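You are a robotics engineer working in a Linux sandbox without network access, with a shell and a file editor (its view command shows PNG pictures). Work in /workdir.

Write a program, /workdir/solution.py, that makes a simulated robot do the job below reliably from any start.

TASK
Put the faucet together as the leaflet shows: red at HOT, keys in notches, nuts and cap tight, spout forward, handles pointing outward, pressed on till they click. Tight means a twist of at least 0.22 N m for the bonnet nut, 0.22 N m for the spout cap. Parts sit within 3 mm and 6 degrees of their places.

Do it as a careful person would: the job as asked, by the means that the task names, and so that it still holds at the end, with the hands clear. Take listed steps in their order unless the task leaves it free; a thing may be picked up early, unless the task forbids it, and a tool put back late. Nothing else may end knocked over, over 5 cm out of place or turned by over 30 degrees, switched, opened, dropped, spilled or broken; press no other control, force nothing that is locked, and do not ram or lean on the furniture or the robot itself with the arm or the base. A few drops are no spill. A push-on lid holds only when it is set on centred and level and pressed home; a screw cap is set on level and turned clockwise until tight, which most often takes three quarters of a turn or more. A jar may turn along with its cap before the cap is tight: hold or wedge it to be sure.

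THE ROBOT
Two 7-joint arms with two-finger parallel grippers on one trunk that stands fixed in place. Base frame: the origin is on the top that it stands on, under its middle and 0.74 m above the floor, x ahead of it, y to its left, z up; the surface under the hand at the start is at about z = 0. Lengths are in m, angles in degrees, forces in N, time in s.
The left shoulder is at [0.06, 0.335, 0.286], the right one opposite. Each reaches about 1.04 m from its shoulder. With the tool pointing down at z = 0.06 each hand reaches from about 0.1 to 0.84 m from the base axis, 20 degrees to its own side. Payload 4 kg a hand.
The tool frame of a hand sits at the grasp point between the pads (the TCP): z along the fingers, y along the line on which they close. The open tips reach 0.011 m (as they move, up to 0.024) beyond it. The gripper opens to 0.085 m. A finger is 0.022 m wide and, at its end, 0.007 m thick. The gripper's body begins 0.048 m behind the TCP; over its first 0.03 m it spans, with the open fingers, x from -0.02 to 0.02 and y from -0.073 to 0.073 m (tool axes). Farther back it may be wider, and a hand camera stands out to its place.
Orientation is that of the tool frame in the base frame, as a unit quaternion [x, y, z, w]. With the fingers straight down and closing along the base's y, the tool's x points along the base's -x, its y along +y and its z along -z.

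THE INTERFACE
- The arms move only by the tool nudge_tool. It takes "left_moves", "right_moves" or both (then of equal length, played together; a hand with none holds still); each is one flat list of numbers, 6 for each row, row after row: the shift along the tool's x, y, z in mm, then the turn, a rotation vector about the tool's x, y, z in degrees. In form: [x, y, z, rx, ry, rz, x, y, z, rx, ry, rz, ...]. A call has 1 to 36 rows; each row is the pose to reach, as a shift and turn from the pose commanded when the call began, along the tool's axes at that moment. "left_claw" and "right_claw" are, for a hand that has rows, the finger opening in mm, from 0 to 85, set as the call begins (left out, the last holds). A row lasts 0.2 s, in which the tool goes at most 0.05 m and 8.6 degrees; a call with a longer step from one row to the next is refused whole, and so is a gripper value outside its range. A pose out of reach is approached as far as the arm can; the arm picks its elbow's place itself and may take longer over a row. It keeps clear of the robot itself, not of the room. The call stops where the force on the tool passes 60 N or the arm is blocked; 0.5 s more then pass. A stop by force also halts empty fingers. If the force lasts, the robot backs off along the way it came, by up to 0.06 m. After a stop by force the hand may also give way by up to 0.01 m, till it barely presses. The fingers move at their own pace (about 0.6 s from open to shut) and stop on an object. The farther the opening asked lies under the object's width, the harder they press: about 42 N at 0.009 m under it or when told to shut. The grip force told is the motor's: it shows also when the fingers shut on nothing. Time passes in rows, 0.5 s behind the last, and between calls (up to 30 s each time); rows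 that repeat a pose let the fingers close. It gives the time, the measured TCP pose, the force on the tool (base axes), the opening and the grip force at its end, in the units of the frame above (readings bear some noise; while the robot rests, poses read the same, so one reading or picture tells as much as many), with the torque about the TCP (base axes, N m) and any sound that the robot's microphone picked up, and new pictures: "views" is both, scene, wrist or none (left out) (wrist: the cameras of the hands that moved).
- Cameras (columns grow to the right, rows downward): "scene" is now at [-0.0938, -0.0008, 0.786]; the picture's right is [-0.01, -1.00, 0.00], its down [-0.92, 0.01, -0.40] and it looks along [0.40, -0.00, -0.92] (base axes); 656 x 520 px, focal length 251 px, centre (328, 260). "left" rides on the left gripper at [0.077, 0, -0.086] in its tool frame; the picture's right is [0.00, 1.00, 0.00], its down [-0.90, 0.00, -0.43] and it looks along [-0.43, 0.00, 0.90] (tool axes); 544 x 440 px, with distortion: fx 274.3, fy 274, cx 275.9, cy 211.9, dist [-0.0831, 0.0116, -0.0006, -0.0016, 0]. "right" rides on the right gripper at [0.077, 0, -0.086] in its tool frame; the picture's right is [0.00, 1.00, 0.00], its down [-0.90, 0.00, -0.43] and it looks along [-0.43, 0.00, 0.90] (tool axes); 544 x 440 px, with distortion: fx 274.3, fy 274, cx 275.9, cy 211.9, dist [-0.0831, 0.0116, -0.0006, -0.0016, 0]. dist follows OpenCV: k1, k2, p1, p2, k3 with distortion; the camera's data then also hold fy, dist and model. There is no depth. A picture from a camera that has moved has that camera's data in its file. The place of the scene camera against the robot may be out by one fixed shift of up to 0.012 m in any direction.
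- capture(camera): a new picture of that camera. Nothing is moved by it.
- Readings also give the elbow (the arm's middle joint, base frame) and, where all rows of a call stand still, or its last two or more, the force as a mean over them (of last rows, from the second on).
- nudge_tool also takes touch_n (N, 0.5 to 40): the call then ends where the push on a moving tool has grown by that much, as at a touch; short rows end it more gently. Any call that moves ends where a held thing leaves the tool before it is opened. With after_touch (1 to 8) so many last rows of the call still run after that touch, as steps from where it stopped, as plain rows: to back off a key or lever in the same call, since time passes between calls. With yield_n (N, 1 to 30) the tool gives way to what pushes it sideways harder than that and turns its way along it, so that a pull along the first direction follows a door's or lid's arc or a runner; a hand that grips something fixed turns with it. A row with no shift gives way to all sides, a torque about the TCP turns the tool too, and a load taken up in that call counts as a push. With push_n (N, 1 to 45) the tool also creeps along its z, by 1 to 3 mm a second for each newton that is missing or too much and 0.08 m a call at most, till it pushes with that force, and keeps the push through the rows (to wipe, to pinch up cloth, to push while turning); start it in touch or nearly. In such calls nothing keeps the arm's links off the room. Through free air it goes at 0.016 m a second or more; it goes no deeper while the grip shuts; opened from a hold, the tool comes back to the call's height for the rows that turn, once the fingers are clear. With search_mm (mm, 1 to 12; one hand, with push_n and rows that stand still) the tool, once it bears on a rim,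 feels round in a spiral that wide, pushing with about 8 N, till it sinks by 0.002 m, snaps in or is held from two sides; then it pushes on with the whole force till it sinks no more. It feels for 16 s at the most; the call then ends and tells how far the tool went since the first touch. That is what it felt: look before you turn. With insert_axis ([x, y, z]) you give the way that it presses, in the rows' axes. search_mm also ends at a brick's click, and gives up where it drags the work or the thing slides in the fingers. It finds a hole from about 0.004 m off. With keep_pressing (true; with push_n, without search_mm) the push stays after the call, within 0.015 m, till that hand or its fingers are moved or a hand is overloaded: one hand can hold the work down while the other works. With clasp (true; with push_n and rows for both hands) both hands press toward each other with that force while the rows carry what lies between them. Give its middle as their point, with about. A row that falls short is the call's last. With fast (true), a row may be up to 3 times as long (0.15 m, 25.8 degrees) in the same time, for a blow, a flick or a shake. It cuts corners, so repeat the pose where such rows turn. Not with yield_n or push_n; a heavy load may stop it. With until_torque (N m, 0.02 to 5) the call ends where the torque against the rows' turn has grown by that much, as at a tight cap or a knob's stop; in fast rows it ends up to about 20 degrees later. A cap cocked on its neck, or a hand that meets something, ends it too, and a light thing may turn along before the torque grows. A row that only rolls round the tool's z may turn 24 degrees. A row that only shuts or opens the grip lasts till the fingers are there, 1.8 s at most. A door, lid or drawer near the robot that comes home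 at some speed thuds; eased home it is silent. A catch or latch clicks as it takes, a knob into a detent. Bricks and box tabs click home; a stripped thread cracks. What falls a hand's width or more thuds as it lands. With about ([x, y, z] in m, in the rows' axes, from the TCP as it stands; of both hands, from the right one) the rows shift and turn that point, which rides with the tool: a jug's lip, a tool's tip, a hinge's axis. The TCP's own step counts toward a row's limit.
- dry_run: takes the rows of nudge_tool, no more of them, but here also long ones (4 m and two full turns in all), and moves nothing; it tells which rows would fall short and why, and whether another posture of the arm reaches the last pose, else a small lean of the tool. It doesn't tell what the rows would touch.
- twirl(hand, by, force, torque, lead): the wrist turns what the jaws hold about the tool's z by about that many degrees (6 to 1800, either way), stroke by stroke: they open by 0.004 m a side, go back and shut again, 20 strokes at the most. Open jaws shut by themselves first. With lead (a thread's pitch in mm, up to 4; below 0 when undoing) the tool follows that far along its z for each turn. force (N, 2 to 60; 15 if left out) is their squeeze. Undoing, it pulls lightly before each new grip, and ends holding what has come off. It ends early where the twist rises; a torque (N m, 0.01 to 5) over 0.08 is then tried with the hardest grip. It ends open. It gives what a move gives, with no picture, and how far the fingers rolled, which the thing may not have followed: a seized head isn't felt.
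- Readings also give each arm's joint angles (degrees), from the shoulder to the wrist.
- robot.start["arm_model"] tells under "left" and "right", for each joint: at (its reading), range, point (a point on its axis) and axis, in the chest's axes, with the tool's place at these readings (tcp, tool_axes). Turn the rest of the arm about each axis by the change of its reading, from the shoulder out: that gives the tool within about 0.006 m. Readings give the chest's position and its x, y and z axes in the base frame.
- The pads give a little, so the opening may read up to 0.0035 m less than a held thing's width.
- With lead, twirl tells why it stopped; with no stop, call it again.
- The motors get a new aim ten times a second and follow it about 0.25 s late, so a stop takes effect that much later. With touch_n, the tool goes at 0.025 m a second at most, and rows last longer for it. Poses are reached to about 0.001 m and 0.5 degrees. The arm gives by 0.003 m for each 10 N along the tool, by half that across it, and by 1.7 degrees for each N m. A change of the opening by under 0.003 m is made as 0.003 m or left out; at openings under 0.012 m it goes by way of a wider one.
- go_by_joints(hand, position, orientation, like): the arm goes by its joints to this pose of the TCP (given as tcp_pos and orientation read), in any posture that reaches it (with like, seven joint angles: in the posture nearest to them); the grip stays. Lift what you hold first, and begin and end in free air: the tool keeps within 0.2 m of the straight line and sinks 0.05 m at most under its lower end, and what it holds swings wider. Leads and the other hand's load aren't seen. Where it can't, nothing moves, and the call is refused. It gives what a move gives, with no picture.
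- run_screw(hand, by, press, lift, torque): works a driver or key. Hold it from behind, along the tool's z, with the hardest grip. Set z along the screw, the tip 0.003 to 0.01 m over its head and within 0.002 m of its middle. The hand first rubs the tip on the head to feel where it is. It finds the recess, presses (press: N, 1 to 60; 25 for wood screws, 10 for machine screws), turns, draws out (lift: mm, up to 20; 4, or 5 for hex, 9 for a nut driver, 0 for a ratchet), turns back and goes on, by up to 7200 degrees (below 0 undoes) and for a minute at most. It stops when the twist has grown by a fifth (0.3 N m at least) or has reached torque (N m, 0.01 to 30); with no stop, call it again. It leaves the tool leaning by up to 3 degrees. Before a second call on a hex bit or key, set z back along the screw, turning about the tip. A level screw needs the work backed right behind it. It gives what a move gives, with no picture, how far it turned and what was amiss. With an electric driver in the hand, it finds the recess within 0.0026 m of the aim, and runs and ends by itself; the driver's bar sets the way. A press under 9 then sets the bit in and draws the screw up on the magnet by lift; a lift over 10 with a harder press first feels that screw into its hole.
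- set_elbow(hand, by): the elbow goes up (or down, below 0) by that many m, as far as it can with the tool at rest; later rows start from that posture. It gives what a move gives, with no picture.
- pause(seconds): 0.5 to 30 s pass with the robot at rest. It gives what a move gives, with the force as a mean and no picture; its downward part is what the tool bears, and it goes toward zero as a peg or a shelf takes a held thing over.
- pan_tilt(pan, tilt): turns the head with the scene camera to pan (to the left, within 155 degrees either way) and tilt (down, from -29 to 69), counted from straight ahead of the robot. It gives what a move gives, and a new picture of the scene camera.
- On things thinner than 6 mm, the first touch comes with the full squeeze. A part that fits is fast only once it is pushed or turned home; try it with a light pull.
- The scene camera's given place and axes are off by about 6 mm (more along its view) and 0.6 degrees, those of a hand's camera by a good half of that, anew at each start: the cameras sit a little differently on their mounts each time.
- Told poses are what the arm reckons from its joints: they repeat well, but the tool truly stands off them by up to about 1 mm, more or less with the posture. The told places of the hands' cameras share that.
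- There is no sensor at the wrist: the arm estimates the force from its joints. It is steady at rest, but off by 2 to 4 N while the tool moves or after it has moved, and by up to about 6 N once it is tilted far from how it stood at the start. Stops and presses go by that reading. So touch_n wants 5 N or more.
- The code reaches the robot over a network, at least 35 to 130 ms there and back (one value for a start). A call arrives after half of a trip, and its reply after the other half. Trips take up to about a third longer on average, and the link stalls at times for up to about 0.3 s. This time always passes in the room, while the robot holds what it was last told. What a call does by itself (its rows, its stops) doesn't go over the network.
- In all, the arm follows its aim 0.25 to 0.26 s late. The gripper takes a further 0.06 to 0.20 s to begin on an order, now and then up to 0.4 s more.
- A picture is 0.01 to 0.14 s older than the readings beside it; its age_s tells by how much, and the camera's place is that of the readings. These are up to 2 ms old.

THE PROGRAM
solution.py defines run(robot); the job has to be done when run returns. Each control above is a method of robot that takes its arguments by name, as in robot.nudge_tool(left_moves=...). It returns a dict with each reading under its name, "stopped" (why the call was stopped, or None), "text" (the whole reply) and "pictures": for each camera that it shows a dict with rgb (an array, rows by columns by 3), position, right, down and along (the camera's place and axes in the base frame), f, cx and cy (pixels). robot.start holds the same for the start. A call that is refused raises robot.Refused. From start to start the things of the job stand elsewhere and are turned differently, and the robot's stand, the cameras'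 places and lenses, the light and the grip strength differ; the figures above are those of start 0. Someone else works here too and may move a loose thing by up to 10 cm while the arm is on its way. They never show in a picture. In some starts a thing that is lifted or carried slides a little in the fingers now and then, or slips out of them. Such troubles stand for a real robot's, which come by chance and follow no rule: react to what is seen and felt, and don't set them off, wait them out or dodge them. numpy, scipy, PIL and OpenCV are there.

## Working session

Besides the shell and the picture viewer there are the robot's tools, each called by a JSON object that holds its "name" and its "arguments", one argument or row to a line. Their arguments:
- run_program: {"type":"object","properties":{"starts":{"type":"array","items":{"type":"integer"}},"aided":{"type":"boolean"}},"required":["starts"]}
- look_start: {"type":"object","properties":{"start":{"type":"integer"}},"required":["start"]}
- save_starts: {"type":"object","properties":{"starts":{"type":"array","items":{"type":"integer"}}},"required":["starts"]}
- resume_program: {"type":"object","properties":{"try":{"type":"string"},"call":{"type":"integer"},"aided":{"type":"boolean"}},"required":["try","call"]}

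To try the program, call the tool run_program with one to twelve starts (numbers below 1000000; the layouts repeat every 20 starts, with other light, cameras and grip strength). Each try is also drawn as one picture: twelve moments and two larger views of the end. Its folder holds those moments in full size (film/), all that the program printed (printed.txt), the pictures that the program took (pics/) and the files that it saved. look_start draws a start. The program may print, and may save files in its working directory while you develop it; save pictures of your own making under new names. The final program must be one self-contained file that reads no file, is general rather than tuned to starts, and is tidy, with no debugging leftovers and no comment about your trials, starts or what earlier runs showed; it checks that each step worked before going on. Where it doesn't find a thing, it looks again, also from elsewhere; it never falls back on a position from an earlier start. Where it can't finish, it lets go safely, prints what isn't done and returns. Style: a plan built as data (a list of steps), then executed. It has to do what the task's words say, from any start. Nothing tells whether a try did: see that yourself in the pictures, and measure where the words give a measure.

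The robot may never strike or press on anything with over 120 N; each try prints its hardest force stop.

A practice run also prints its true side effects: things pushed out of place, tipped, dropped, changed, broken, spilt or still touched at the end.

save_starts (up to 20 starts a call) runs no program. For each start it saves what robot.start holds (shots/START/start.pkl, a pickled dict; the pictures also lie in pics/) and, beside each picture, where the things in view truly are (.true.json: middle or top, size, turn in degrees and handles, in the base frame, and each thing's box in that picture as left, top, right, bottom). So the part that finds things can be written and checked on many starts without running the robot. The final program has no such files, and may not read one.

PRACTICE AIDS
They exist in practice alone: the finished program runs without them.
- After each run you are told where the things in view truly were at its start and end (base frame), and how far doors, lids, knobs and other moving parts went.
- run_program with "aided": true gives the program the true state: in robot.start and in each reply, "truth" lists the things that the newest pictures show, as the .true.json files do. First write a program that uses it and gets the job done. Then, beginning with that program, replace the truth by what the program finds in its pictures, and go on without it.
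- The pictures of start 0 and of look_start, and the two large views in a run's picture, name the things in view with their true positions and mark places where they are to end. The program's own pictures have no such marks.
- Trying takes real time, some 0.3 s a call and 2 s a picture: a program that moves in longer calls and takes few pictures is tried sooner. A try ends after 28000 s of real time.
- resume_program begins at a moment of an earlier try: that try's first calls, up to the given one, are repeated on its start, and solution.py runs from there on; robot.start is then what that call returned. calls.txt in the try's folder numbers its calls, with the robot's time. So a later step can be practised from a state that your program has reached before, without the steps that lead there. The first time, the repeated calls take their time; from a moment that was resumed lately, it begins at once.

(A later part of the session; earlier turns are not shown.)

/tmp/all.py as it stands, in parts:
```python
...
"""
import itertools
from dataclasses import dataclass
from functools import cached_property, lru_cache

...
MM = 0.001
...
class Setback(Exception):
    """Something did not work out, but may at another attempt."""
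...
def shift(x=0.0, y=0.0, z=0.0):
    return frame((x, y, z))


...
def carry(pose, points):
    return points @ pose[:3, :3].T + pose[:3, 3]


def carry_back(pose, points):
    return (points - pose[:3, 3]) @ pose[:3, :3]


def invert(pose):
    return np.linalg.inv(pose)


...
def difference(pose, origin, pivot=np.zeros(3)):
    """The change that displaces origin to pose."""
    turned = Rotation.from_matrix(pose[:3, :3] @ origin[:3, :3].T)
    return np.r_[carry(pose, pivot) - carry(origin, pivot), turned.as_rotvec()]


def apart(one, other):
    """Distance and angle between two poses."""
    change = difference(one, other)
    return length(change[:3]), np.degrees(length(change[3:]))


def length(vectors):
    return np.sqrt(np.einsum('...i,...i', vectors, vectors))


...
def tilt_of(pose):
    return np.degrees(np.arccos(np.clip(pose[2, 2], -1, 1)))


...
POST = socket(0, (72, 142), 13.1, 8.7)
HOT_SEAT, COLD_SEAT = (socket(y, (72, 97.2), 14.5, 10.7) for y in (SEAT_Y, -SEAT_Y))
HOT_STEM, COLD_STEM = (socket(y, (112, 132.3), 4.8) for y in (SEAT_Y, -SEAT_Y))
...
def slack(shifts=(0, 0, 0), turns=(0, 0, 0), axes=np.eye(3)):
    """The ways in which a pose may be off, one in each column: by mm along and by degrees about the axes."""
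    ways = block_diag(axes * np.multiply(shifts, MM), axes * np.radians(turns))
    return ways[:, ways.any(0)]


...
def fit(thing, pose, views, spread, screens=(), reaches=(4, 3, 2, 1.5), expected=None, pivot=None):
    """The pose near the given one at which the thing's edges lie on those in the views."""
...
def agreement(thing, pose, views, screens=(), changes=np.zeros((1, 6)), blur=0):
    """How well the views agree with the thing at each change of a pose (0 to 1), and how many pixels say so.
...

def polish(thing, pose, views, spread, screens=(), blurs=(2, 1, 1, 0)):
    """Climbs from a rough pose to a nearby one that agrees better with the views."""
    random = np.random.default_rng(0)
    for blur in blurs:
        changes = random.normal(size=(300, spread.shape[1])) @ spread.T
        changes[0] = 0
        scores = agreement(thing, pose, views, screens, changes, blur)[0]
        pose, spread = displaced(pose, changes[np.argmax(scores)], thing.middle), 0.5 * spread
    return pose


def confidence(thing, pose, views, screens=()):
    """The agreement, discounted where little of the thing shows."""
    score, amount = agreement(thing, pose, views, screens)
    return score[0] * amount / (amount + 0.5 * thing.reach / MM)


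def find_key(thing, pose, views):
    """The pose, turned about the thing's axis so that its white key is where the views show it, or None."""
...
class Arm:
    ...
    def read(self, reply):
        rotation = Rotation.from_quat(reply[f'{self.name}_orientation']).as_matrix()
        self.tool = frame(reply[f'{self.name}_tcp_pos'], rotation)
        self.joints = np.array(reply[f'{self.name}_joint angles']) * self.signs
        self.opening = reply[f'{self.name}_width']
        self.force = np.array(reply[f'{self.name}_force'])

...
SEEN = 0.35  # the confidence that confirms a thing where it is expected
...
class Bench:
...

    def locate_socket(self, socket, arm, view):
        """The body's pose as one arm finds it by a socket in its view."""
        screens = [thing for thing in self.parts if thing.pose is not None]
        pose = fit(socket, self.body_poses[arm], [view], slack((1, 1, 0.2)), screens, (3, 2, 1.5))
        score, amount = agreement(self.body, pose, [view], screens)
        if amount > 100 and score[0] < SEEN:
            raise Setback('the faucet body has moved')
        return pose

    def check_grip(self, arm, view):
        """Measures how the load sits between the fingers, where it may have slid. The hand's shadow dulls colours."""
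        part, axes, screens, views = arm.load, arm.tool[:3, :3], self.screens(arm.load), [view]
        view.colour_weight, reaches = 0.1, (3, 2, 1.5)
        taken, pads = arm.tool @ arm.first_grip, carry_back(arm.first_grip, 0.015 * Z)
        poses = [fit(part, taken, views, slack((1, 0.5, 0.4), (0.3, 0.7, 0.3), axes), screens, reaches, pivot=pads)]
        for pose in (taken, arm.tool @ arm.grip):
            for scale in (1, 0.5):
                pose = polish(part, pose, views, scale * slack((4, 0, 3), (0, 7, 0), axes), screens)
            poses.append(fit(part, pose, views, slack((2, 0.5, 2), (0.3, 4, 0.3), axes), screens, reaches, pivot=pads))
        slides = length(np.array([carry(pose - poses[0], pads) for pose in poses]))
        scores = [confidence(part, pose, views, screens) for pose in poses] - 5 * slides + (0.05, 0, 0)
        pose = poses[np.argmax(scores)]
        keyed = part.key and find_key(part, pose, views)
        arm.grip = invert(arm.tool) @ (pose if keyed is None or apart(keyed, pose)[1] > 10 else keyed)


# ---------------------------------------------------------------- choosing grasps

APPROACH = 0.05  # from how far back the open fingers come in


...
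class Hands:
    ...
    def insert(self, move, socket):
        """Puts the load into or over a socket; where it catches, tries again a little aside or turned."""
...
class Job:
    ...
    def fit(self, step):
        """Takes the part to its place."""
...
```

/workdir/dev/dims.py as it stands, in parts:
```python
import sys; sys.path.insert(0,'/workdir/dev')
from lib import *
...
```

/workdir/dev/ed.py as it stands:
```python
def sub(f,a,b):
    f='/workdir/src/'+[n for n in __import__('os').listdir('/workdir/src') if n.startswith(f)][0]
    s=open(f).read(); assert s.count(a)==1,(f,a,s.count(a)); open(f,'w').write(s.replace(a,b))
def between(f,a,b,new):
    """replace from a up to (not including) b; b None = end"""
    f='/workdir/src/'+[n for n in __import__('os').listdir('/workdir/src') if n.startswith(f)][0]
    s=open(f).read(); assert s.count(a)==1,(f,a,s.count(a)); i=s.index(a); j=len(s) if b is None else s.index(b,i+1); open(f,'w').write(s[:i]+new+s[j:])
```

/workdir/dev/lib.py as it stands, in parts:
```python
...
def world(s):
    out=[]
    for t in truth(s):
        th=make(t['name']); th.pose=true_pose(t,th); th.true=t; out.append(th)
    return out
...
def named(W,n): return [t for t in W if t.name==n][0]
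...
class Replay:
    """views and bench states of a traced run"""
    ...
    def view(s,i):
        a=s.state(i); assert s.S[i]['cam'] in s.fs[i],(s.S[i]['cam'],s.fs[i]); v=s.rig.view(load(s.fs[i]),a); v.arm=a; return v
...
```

```bash
cd /workdir; cat > /tmp/e4.py <<'E'
import sys; sys.path.insert(0,'/workdir/dev')
from ed import *
between('h','    def locate_socket(',None,'''    def locate_socket(self, socket, arm, view):
        """The body's pose as one arm finds it round a socket, in a view of its load over that socket."""
        load = copy(arm.load)
        load.pose = arm.tool @ arm.grip
        screens, expected = [load] + [part for part in self.parts if part.pose is not None], self.body_poses[arm]
        pose = polish(self.body, expected, [view], slack((2, 2, 0)), screens, (1, 1, 0))
        pose = fit(self.body, pose, [view], slack((0.7, 0.7, 0.3), (0, 0, 0.2)), screens, (3, 2, 1.5), expected,
                   socket.middle)
        score, amount = agreement(self.body, pose, [view], screens)
        if amount > 100 and score[0] < SEEN:
            raise Setback('the faucet body has moved')
        return pose

    def check_grip(self, arm, view):
        """Measures how the load sits between the fingers, where it may have sagged or slid, most likely downward.
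        The hand's shadow dulls colours."""
        part, axes, screens, views = arm.load, arm.tool[:3, :3], self.screens(arm.load), [view]
        view.colour_weight, reaches = 0.1, (3, 2, 1.5)
        taken, pads = arm.tool @ arm.first_grip, carry_back(arm.first_grip, 0.015 * Z)
        poses = [fit(part, taken, views, slack((1, 0.5, 0.4), (0.3, 0.7, 0.3), axes), screens, reaches, pivot=pads)]
        for pose in (taken, arm.tool @ arm.grip, shift(z=-7 * MM) @ taken):
            for scale in (1, 0.5):
                pose = polish(part, pose, views, scale * slack((1.5, 0, 3), (0, 6, 0), axes), screens, pivot=pads)
            poses.append(fit(part, pose, views, slack((1, 0.5, 2), (0.3, 4, 0.3), axes), screens, reaches, pivot=pads))
        slides = np.array([carry(pose - poses[0], pads) for pose in poses])
        scores = [confidence(part, pose, views, screens) for pose in poses] - length(slides * (20, 20, 5))
        pose = poses[np.argmax(scores + 0.04 * (np.arange(len(poses)) == 0))]
        keyed = part.key and find_key(part, pose, views)
        arm.grip = invert(arm.tool) @ (pose if keyed is None or apart(keyed, pose)[1] > 10 else keyed)
''')
sub('a','import itertools\n','import itertools\nfrom copy import copy\n')
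sub('e','''def polish(thing, pose, views, spread, screens=(), blurs=(2, 1, 1, 0)):
    """Climbs from a rough pose to a nearby one that agrees better with the views."""
    random = np.random.default_rng(0)
    for blur in blurs:
        changes = random.normal(size=(300, spread.shape[1])) @ spread.T
        changes[0] = 0
''','''def polish(thing, pose, views, spread, screens=(), blurs=(2, 1, 1, 0), pivot=None):
    """Climbs from a rough pose to a nearby one that agrees better with the views."""
    random = np.random.default_rng(0)
    for blur in blurs:
        changes = random.normal(size=(300, spread.shape[1])) @ spread.T
        changes[0] = 0
        if pivot is not None:
            changes[:, :3] += np.cross(changes[:, 3:], pose[:3, :3] @ (thing.middle - pivot))
''')
E
python3 /tmp/e4.py
cat > /tmp/t36.py <<'E'
import sys; sys.path.insert(0,'/workdir/dev')
from lib import *
import re
NEW=pickle.load(open('/tmp/newcal.pkl','rb'))
NM={'red handle': 'hot handle', 'blue handle': 'cold handle', 'diverter': 'diverter valve'}; ST={}
for run in sorted({k[0] for k in NEW}):
    R=Replay(run); b=R.b; s=int(run.split('start')[1]); T=named(world(s%20),'faucet body').pose
    L=open(R.d+'/trace.txt').read().split('\n'); first=False; o=[]
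    for l,n in zip(L,L[1:]):
        if ' closed ' in l: first=True
        m=re.search(r'grip v(\d+)',l)
        if not m or not first: continue
        first=False; i=int(m[1])
        if i>=len(R.S): continue
        v=R.view(i); a=v.arm; part=a.load; a.camera.error,b.body_poses[a]=NEW[run,a.name]; a.first_grip=a.grip; b.check_grip(a,v); pose=a.tool@a.grip
        tr=R.S[i]['truth'].get(NM.get(part.name,part.name))
        if not tr: continue
        c=carry(pose,part.middle+((1.8*MM,0,0) if part.key else 0)); t=min(tr,key=lambda t:length(c-t['centre'])); e=c-t['centre']
        if 'socket' in n:
            foot=carry_back(T,pose[:3,3]); side=np.sign(round(foot[1]/.1))
            socket=POST if side==0 else (HOT_STEM if side>0 else COLD_STEM) if 'handle' in part.name else (HOT_SEAT if side>0 else COLD_SEAT)
            e=e-carry(b.locate_socket(socket,a,v)-T,socket.middle); ST.setdefault(part.name.split()[-1],[]).append(e@a.tool[:3,:3]*1e3)
        e=e@a.tool[:3,:3]*1e3
        if length(e)>2.5 or abs(t['tilt']-tilt_of(pose))>2.5: o.append(f"\n    {i} {part.name} {e.round(1)} tilt {t['tilt']} vs {tilt_of(pose):.0f} moved {(difference(a.grip,a.first_grip)*[1e3,1e3,1e3,57,57,57]).round(1)}")
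        else: o.append('.')
    print(run,''.join(o),flush=True)
for k,A in ST.items(): A=np.array(A); print(k,len(A),np.median(A,0),'med',np.median(length(A[:,:2])).round(2),'90%',np.percentile(length(A[:,:2]),90).round(2))
E
python3 /tmp/t36.py
```

```text
013_start2 ......
    62 spout [-2.9 -0.6  2.3] tilt 7 vs 7 moved [-6.2 -0.  -5.2  0.1 -6.9 -0.1]....
013_start5 ......
    128 diverter [ 5.7 -0.  -3.5] tilt 178 vs 10 moved [ 8.3 -0.3 -1.6  0.   9.8 -0. ]
    132 diverter [-10.   -0.4  -1.1] tilt 179 vs 29 moved [-18.8  -0.1  -4.2   0.  -28.8   0. ]
014_start10 ......
014_start11 ..........
014_start6 ....
015_start0 .
015_start1 ..........
    72 spout [0.6 0.4 4.1] tilt 90 vs 92 moved [-0.2  1.6 -1.5 -0.1 -2.8 -0.6]..
    87 spout [1.  0.3 3.5] tilt 90 vs 90 moved [ 0.6  1.8 -1.1 -0.  -0.5 -0.8].....
016_start0 ..
    45 bonnet nut [-2.2  1.   4.7] tilt 103 vs 101 moved [ -4.6   0.5   4.2   0.  -10.7  -0. ].
016_start12 
    16 red cartridge [-2.3 -1.3 -0.7] tilt 0 vs 0 moved [-0.5 -0.3 -0.  -0.  -0.2  0. ]...........
    188 blue handle [-2.2 -0.7 -0.5] tilt 3 vs 0 moved [ 0.6 -0.3 -0.1  0.  -0.1 -0.1]
016_start14 .
    32 blue cartridge [-0.3 -1.8 -3.3] tilt 90 vs 90 moved [ 0.1 -0.5 -0.1  0.  -0.   0.1]..........
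016_start16 .
    21 red cartridge [ 4.3  0.1 -0.4] tilt 0 vs 0 moved [-0.2  0.4  0.1 -0.1 -0.3 -0. ].
    43 red cartridge [ 2.3  1.3 -0.1] tilt 0 vs 0 moved [-1.6 -0.2  0.   0.2 -0.5  0. ].........
016_start3 .
016_start4 .....
    47 bearing ring [-2.5 -1.6  1.3] tilt 1 vs 1 moved [-1.  -0.2 -0.4 -0.  -1.   0. ]
    53 spout [-7.  -0.   2.7] tilt 9 vs 7 moved [-9.4 -0.  -5.  -0.1 -7.3 -0.2]
    62 spout cap [ 0.  -2.  -1.8] tilt 0 vs 0 moved [-0.7  0.1 -0.1  0.  -0.1 -0. ]..
016_start6 .
    18 red cartridge [0.1 2.5 2.7] tilt 0 vs 0 moved [-2.8  0.  -0.2  0.1 -0.4  0. ]..........
016_start9 ..
    31 red cartridge [-3.4 -0.2  1. ] tilt 0 vs 0 moved [-0.8  0.1 -0.1  0.  -0.2 -3.6]
    37 blue cartridge [ 2.1  0.4 -4.9] tilt 0 vs 0 moved [ 0.8 -0.9  0.2  0.1 -0.2 -2.3]......
    95 red handle [-3.2  0.2  2.2] tilt 0 vs 2 moved [-4.8  0.2  0.5 -0.  -1.8  0.1].
cartridge 38 [-0.42 -0.05  0.67] med 0.75 90% 2.51
nut 24 [-0.38  0.11  0.21] med 0.69 90% 1.28
diverter 12 [-0.13  0.14  0.45] med 0.67 90% 1.27
ring 9 [-0.33 -0.01 -0.29] med 0.73 90% 1.53
spout 9 [-1.17 -0.19  0.72] med 1.39 90% 3.8
cap 10 [ 0.07 -0.01 -0.91] med 0.73 90% 1.24
handle 18 [-0.9   0.17 -0.29] med 1.03 90% 2.24
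```

```bash
cd /workdir && wc -l src/*.py && ls && cat dev/lib.py dev/ed.py dev/build.py dev/trace.py
```

```text
  103 src/a_head.py
  176 src/b_shapes.py
  115 src/c_models.py
  152 src/d_view.py
  216 src/e_match.py
  117 src/f_arm.py
  195 src/g_rig.py
  335 src/h_bench.py
  163 src/i_plan.py
  158 src/j_hands.py
  142 src/k_job.py
 1872 total
dev
pics
runs
shots
solution.py
src
start0
import glob,json,pickle,os,sys,time
os.environ["OMP_NUM_THREADS"]=os.environ["OPENBLAS_NUM_THREADS"]="1"
_src=''.join(open(f).read() for f in sorted(glob.glob('/workdir/src/*.py')))
exec(compile(_src,'/tmp/all.py','exec')); open('/tmp/all.py','w').write(_src)
np.set_printoptions(precision=2,suppress=True,linewidth=200)
def load(png):
    d=json.load(open(png[:-4]+'.json')); d['rgb']=cv2.imread(png)[:,:,::-1].copy(); d['file']=png; return d
def save(f,im): cv2.imwrite(f,np.ascontiguousarray(im[:,:,::-1]))
def truth(s):
    T={}
    for c in ('scene','left','right'):
        for t in json.load(open(f'/workdir/shots/{s}/pics/000_{c}.true.json'))['things']: T[(t['name'],tuple(t['centre']))]=t
    return list(T.values())
def tiles(ims,cols):
    H=max(i.shape[0] for i in ims); W=max(i.shape[1] for i in ims)
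    ims=[cv2.copyMakeBorder(i,0,H-i.shape[0]+2,0,W-i.shape[1]+2,0) for i in ims]
    while len(ims)%cols: ims.append(np.zeros_like(ims[0]))
    return np.vstack([np.hstack(ims[i:i+cols]) for i in range(0,len(ims),cols)])
def overlay(v,things,size=380,spots=False,pad=1.25,gain=1.3,draw=True):
    if not isinstance(things,list): things=[things]
    t=things[0]; uv=v.project(carry(t.pose,t.skin[::7,:3])); lo,hi=uv.min(0),uv.max(0); c=(lo+hi)/2; w=max(hi-lo)*pad+6; s=size/w
    M=np.array([[s,0,size/2-s*c[0]],[0,s,size/2-s*c[1]]]); im=cv2.warpAffine(v.rgb,M,(size,size),flags=cv2.INTER_CUBIC)
    im=np.clip(im*float(gain),0,255).astype(np.uint8)
    if draw:
      for t in things:
        e,sp,col=t.seen_from(v.eye,t.pose,400)
        for p in (v.project(e[:,:3])-c)*s+size/2: cv2.circle(im,tuple(np.round(np.clip(p,-9999,9999)*16).astype(int)),10,(0,255,0),-1,cv2.LINE_AA,4)
        if spots:
            for p in (v.project(sp)-c)*s+size/2: cv2.circle(im,tuple(np.round(p).astype(int)),1,(255,0,255),-1)
    return im
def make(name):
    return {'red cartridge':lambda:cartridge('red'),'blue cartridge':lambda:cartridge('blue'),'diverter valve':diverter,'bearing ring':ring,'spout':spout,'bonnet nut':nut,'hot handle':lambda:handle('red'),'cold handle':lambda:handle('blue'),'spout cap':cap,'leaflet':leaflet,'faucet parts board':board,'faucet body':body}[name]()
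def true_pose(t,th):
    n=t['name']; yaw=t['yaw']+(90 if n in('leaflet','faucet parts board','faucet body') else 180 if 'handle' in n else -90 if n=='spout' else 0)
    if n=='leaflet': return frame([*t['centre'][:2],0])@turn(Z,yaw)@shift(-.101)@th.rests[0]
    return frame(t['centre'])@turn(Z,yaw)@frame(-th.middle)
def world(s):
    out=[]
    for t in truth(s):
        th=make(t['name']); th.pose=true_pose(t,th); th.true=t; out.append(th)
    return out
RUNS={int(d.split('start')[1]):d for d in sorted(glob.glob('/workdir/runs/01[123]_start*')) if os.path.exists(d+'/log.pkl')}
def dataset(s,cal=True):
    """views (with .tag,.cam) of a collected run, truth world, cameras"""
    d=RUNS[s]; log=pickle.load(open(d+'/log.pkl','rb')); fs=[f for f in sorted(glob.glob(d+'/pics/*.png')) if not os.path.basename(f).startswith('000')]
    arms=[Arm('left',1),Arm('right',-1)]; cams={'left':arms[0].camera,'right':arms[1].camera,'scene':Camera()}; V=[]
    for f,l in zip(fs,log):
        for a,(t,j,o) in zip(arms,l['arms']): a.tool,a.joints,a.opening=t,j,o
        v=View(load(f),cams[l['cam']],np.vstack([a.balls(wrist=a.name!=l['cam']) for a in arms])); v.tag,v.cam,v.file=l['tag'],l['cam'],f; V.append(v)
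    if cal and os.path.exists(d+'/cal.pkl'):
        for k,e in pickle.load(open(d+'/cal.pkl','rb')).items(): cams[k].error=e
    return V,world(s%20),cams
def named(W,n): return [t for t in W if t.name==n][0]
class _Fake:
    def __init__(s): s.start=pickle.load(open('/workdir/shots/0/start.pkl','rb'))
class Replay:
    """views and bench states of a traced run"""
    def __init__(s,d):
        s.d=glob.glob(f'/workdir/runs/{d}')[-1]; s.S=pickle.load(open(s.d+'/views.pkl','rb'))
        s.fs=[f for f in sorted(glob.glob(s.d+'/pics/*.png'),key=lambda f:int(os.path.basename(f).split('_')[0])) if not os.path.basename(f).startswith('000')]
        s.job=Job(_Fake()); s.b=s.job.bench; s.rig=s.b.rig; s.arms={a.name:a for a in s.rig.arms}
    def state(s,i):
        S=s.S[i]; b=s.b
        for t,p,f in zip(b.room.things,S['poses'],S['fitted']): t.pose,t.fitted=p,f
        b.room.walls=S['walls']; b.body_poses={s.arms[n]:p for n,p in S['body_poses'].items()}
        if S['table']:
            c,h,p=S['table']; b.table=Thing('table',[Block('table',*np.c_[c-h,c+h]/MM)]); b.table.pose=p
        for n,c in (('left',s.rig.arms[0].camera),('right',s.rig.arms[1].camera),('scene',s.rig.head)): c.error,c.table_tone=S['cams'][n]
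        for a,(t,j,o,l,g) in zip(s.rig.arms,S['arms']): a.tool,a.aim,a.joints,a.opening,a.load,a.grip=t,t,j,o,None if l is None else b.parts[l],g
        return s.arms.get(S['cam'])
    def view(s,i):
        a=s.state(i); assert s.S[i]['cam'] in s.fs[i],(s.S[i]['cam'],s.fs[i]); v=s.rig.view(load(s.fs[i]),a); v.arm=a; return v
    def views(s,ids,state=None):
        V=[s.view(i) for i in ids]; s.state(ids[-1] if state is None else state); return V
    def part(s,n): return [p for p in s.b.parts if p.name.startswith(n)][0]
def held(R,i,size=300,pad=1.6,draw=True,nxt=False):
    g=R.S[i+1]['arms'] if nxt else None
    v=R.view(i); a=v.arm; t=a.load; t.pose=a.tool@(g[a.name=='right'][4] if nxt else a.grip)
    im=overlay(v,[t],size,pad=pad,draw=False)
    uv=v.project(carry(t.pose,t.skin[::7,:3])); lo,hi=uv.min(0),uv.max(0); c=(lo+hi)/2; s=size/(max(hi-lo)*pad+6)
    if draw:
        for p in (v.project(showing(t,t.pose,v,R.b.screens(t),400)[0][:,:3])-c)*s+size/2: cv2.circle(im,tuple(np.round(p*16).astype(int)),9,(0,255,0),-1,cv2.LINE_AA,4)
    cv2.putText(im,str(i),(3,14),0,.5,(255,255,0)); t.pose=None; return im
def sub(f,a,b):
    f='/workdir/src/'+[n for n in __import__('os').listdir('/workdir/src') if n.startswith(f)][0]
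    s=open(f).read(); assert s.count(a)==1,(f,a,s.count(a)); open(f,'w').write(s.replace(a,b))
def between(f,a,b,new):
    """replace from a up to (not including) b; b None = end"""
    f='/workdir/src/'+[n for n in __import__('os').listdir('/workdir/src') if n.startswith(f)][0]
    s=open(f).read(); assert s.count(a)==1,(f,a,s.count(a)); i=s.index(a); j=len(s) if b is None else s.index(b,i+1); open(f,'w').write(s[:i]+new+s[j:])
import sys,glob
s=''.join(open(f).read() for f in sorted(glob.glob('/workdir/src/*.py')))
for f in sys.argv[1:]: s+='\n\n'+open(f).read()
open('/workdir/solution.py','w').write(s.rstrip()+'\n'); compile(s,'solution.py','exec'); print(len(s.split('\n')),'lines')
# ---- development tracing (not part of the final program)
import functools, pickle, resource, time
np.set_printoptions(precision=1, suppress=True, linewidth=200)
class _T: w0 = time.time(); spent = {}; t = 0; truth = {}; log = open('trace.txt', 'w'); n = 0; job = None; views = []
def _say(*a):
    print(f'{_T.t:6.1f} #{_T.n}', *a, file=_T.log, flush=True)
class _Robot:
    def __init__(s, r): s.r = r; s.start = r.start; s.Refused = r.Refused; s.see(r.start)
    def see(s, reply):
        seen = {}
        for t in reply.get('truth') or []: seen.setdefault(t['name'], []).append(t)
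        if reply.get('pictures'): _T.truth = seen
    def __getattr__(s, name):
        def call(**kw):
            w, t = time.time(), _T.t
            try: reply = getattr(s.r, name)(**kw)
            except s.r.Refused as e:
                _say('REFUSED', name, e); raise
            _T.n += 1; _T.t = reply.get('time_s', _T.t); s.see(reply)
            _T.spent[name] = _T.spent.get(name, 0) + np.array([1, time.time() - w, _T.t - t])
            if reply.get('stopped') or reply.get('heard') or name == 'twirl':
                _say('   ', name, str(reply.get('stopped'))[:70].replace('the force on the tool changed by as mu', 'touch'), reply.get('heard') or '', reply.get('fingers rolled', ''), *[reply.get(h + '_force') for h in ('left', 'right') if h + '_moves' in kw])
            return reply
        return call
def _err(part, pose):
    n = {'red handle': 'hot handle', 'blue handle': 'cold handle', 'diverter': 'diverter valve'}.get(part.name, part.name)
    if pose is None or n not in _T.truth: return ''
    c = carry(pose, part.middle); t = min(_T.truth[n], key=lambda t: length(np.array(t['centre']) - c))
    yaw = t['yaw'] + (90 if 'body' in n else 180 if 'handle' in n else -90 if n == 'spout' else 0)
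    return f"err{(c - t['centre']) * 1000} tilt {tilt_of(pose):.0f}/{t['tilt']}" + ('' if part.round and not part.key else f' yaw {wrapped(yaw_of(pose) - yaw):.1f}')
def _wrap(cls, name, after):
    f = getattr(cls, name)
    @functools.wraps(f)
    def g(*a, **k):
        r = f(*a, **k); after(r, *a); return r
    setattr(cls, name, g)
def _state(b):
    return dict(poses=[t.pose for t in b.room.things], fitted=[t.fitted for t in b.room.things], walls=b.room.walls, table=b.table and (b.table.shapes[0].centre, b.table.shapes[0].half, b.table.pose),
                cams={n: (c.error, c.table_tone) for n, c in (('left', b.rig.arms[0].camera), ('right', b.rig.arms[1].camera), ('scene', b.rig.head))},
                arms=[(a.tool, a.joints, a.opening, a.load and b.parts.index(a.load), a.grip) for a in b.rig.arms], body_poses={a.name: p for a, p in b.body_poses.items()}, truth=_T.truth, n=_T.n)
def _viewed(v, rig, picture, arm=None):
    if _T.job:
        v.index = len(_T.views); _T.views.append(dict(cam=arm.name if arm else 'scene', **_state(_T.job.bench)))
_wrap(Rig, 'view', _viewed)
def _v(v): return f'v{getattr(v, "index", -1)}'
_last = {}
_wrap(Bench, 'measure', lambda r, b, p, pose, views: _last.update(score=r[0], views=views))
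_wrap(Bench, 'inspect', lambda r, b, p: _say('  inspect', p.name, *map(_v, _last['views']), f"{_last['score']:.2f}", 'at', p.pose[:3, 3] * 1000, f'tilt {tilt_of(p.pose):.0f}', '' if r else 'NOKEY', _err(p, p.pose)))
_wrap(Bench, 'confirm', lambda r, b, p, v: _say('  confirm', _v(v), f'{agreement(p, p.pose, [v], b.screens(p))[0][0]:.2f}', _err(p, p.pose)))
_wrap(Bench, 'locate_socket', lambda r, b, s, a, v: _say('  socket', (r - b.body_poses[a])[:3, 3] * 1000, f'{agreement(b.body, r, [v], [t for t in b.parts if t.pose is not None])[0][0]:.2f}', _err(b.body, r)))
_wrap(Bench, 'find_parts', lambda r, b, *a: _say('  found; missing', [p.name for p in b.missing()], len(b.views), 'views'))
_wrap(Planner, 'next_move', lambda m, p, *a: _say('  move', m.arm.name, 'final' if m.final else f'to {m.target[:3, 3] * 1000} tilt {tilt_of(m.target):.0f}', f'cost {m.cost:.1f} lean {tilt_of(m.pick.tool @ DOWN):.0f}>{tilt_of(m.place.tool @ DOWN):.0f} open {m.pick.opening * 1000:.0f}'))
_wrap(Hands, 'lower', lambda r, *a: _say(f'  lowered {r * 1000:.1f}'))
_wrap(Hands, 'close_on', lambda r, h, p, a, g, s: _say('  closed', f'{a.opening * 1000:.1f}/{g.width * 1000:.1f}'))
_cg = Bench.check_grip
def _check(b, arm, v):
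    old = arm.grip; _cg(b, arm, v); p = arm.load; pose = arm.tool @ arm.grip
    _say('  grip', _v(v), f'{confidence(p, pose, [v], b.screens(p)):.2f} z {pose[2, 3] * 1000:.1f} moved', difference(arm.grip, old) * [1e3, 1e3, 1e3, 57, 57, 57], _err(p, pose))
Bench.check_grip = _check
_co = Job.carry_out
def _carry(job, step):
    _T.job = job; _say(step.words.upper(), f'[wall {time.time() - _T.w0:.0f} cpu {time.process_time():.0f} rss {resource.getrusage(0).ru_maxrss // 1024}]'); r = _co(job, step)
    pickle.dump(_T.views, open('views.pkl', 'wb')); return r
Job.carry_out = _carry
_si = Setback.__init__
def _setback(s, *a): _si(s, *a); _say('SETBACK', *a)
Setback.__init__ = _setback
_run = run
def run(robot):
    try: _run(_Robot(robot))
    finally: pickle.dump(_T.views, open('views.pkl', 'wb')); _say('END', f'wall {time.time() - _T.w0:.0f} cpu {time.process_time():.0f}', {k: v.round().tolist() for k, v in _T.spent.items()})
```

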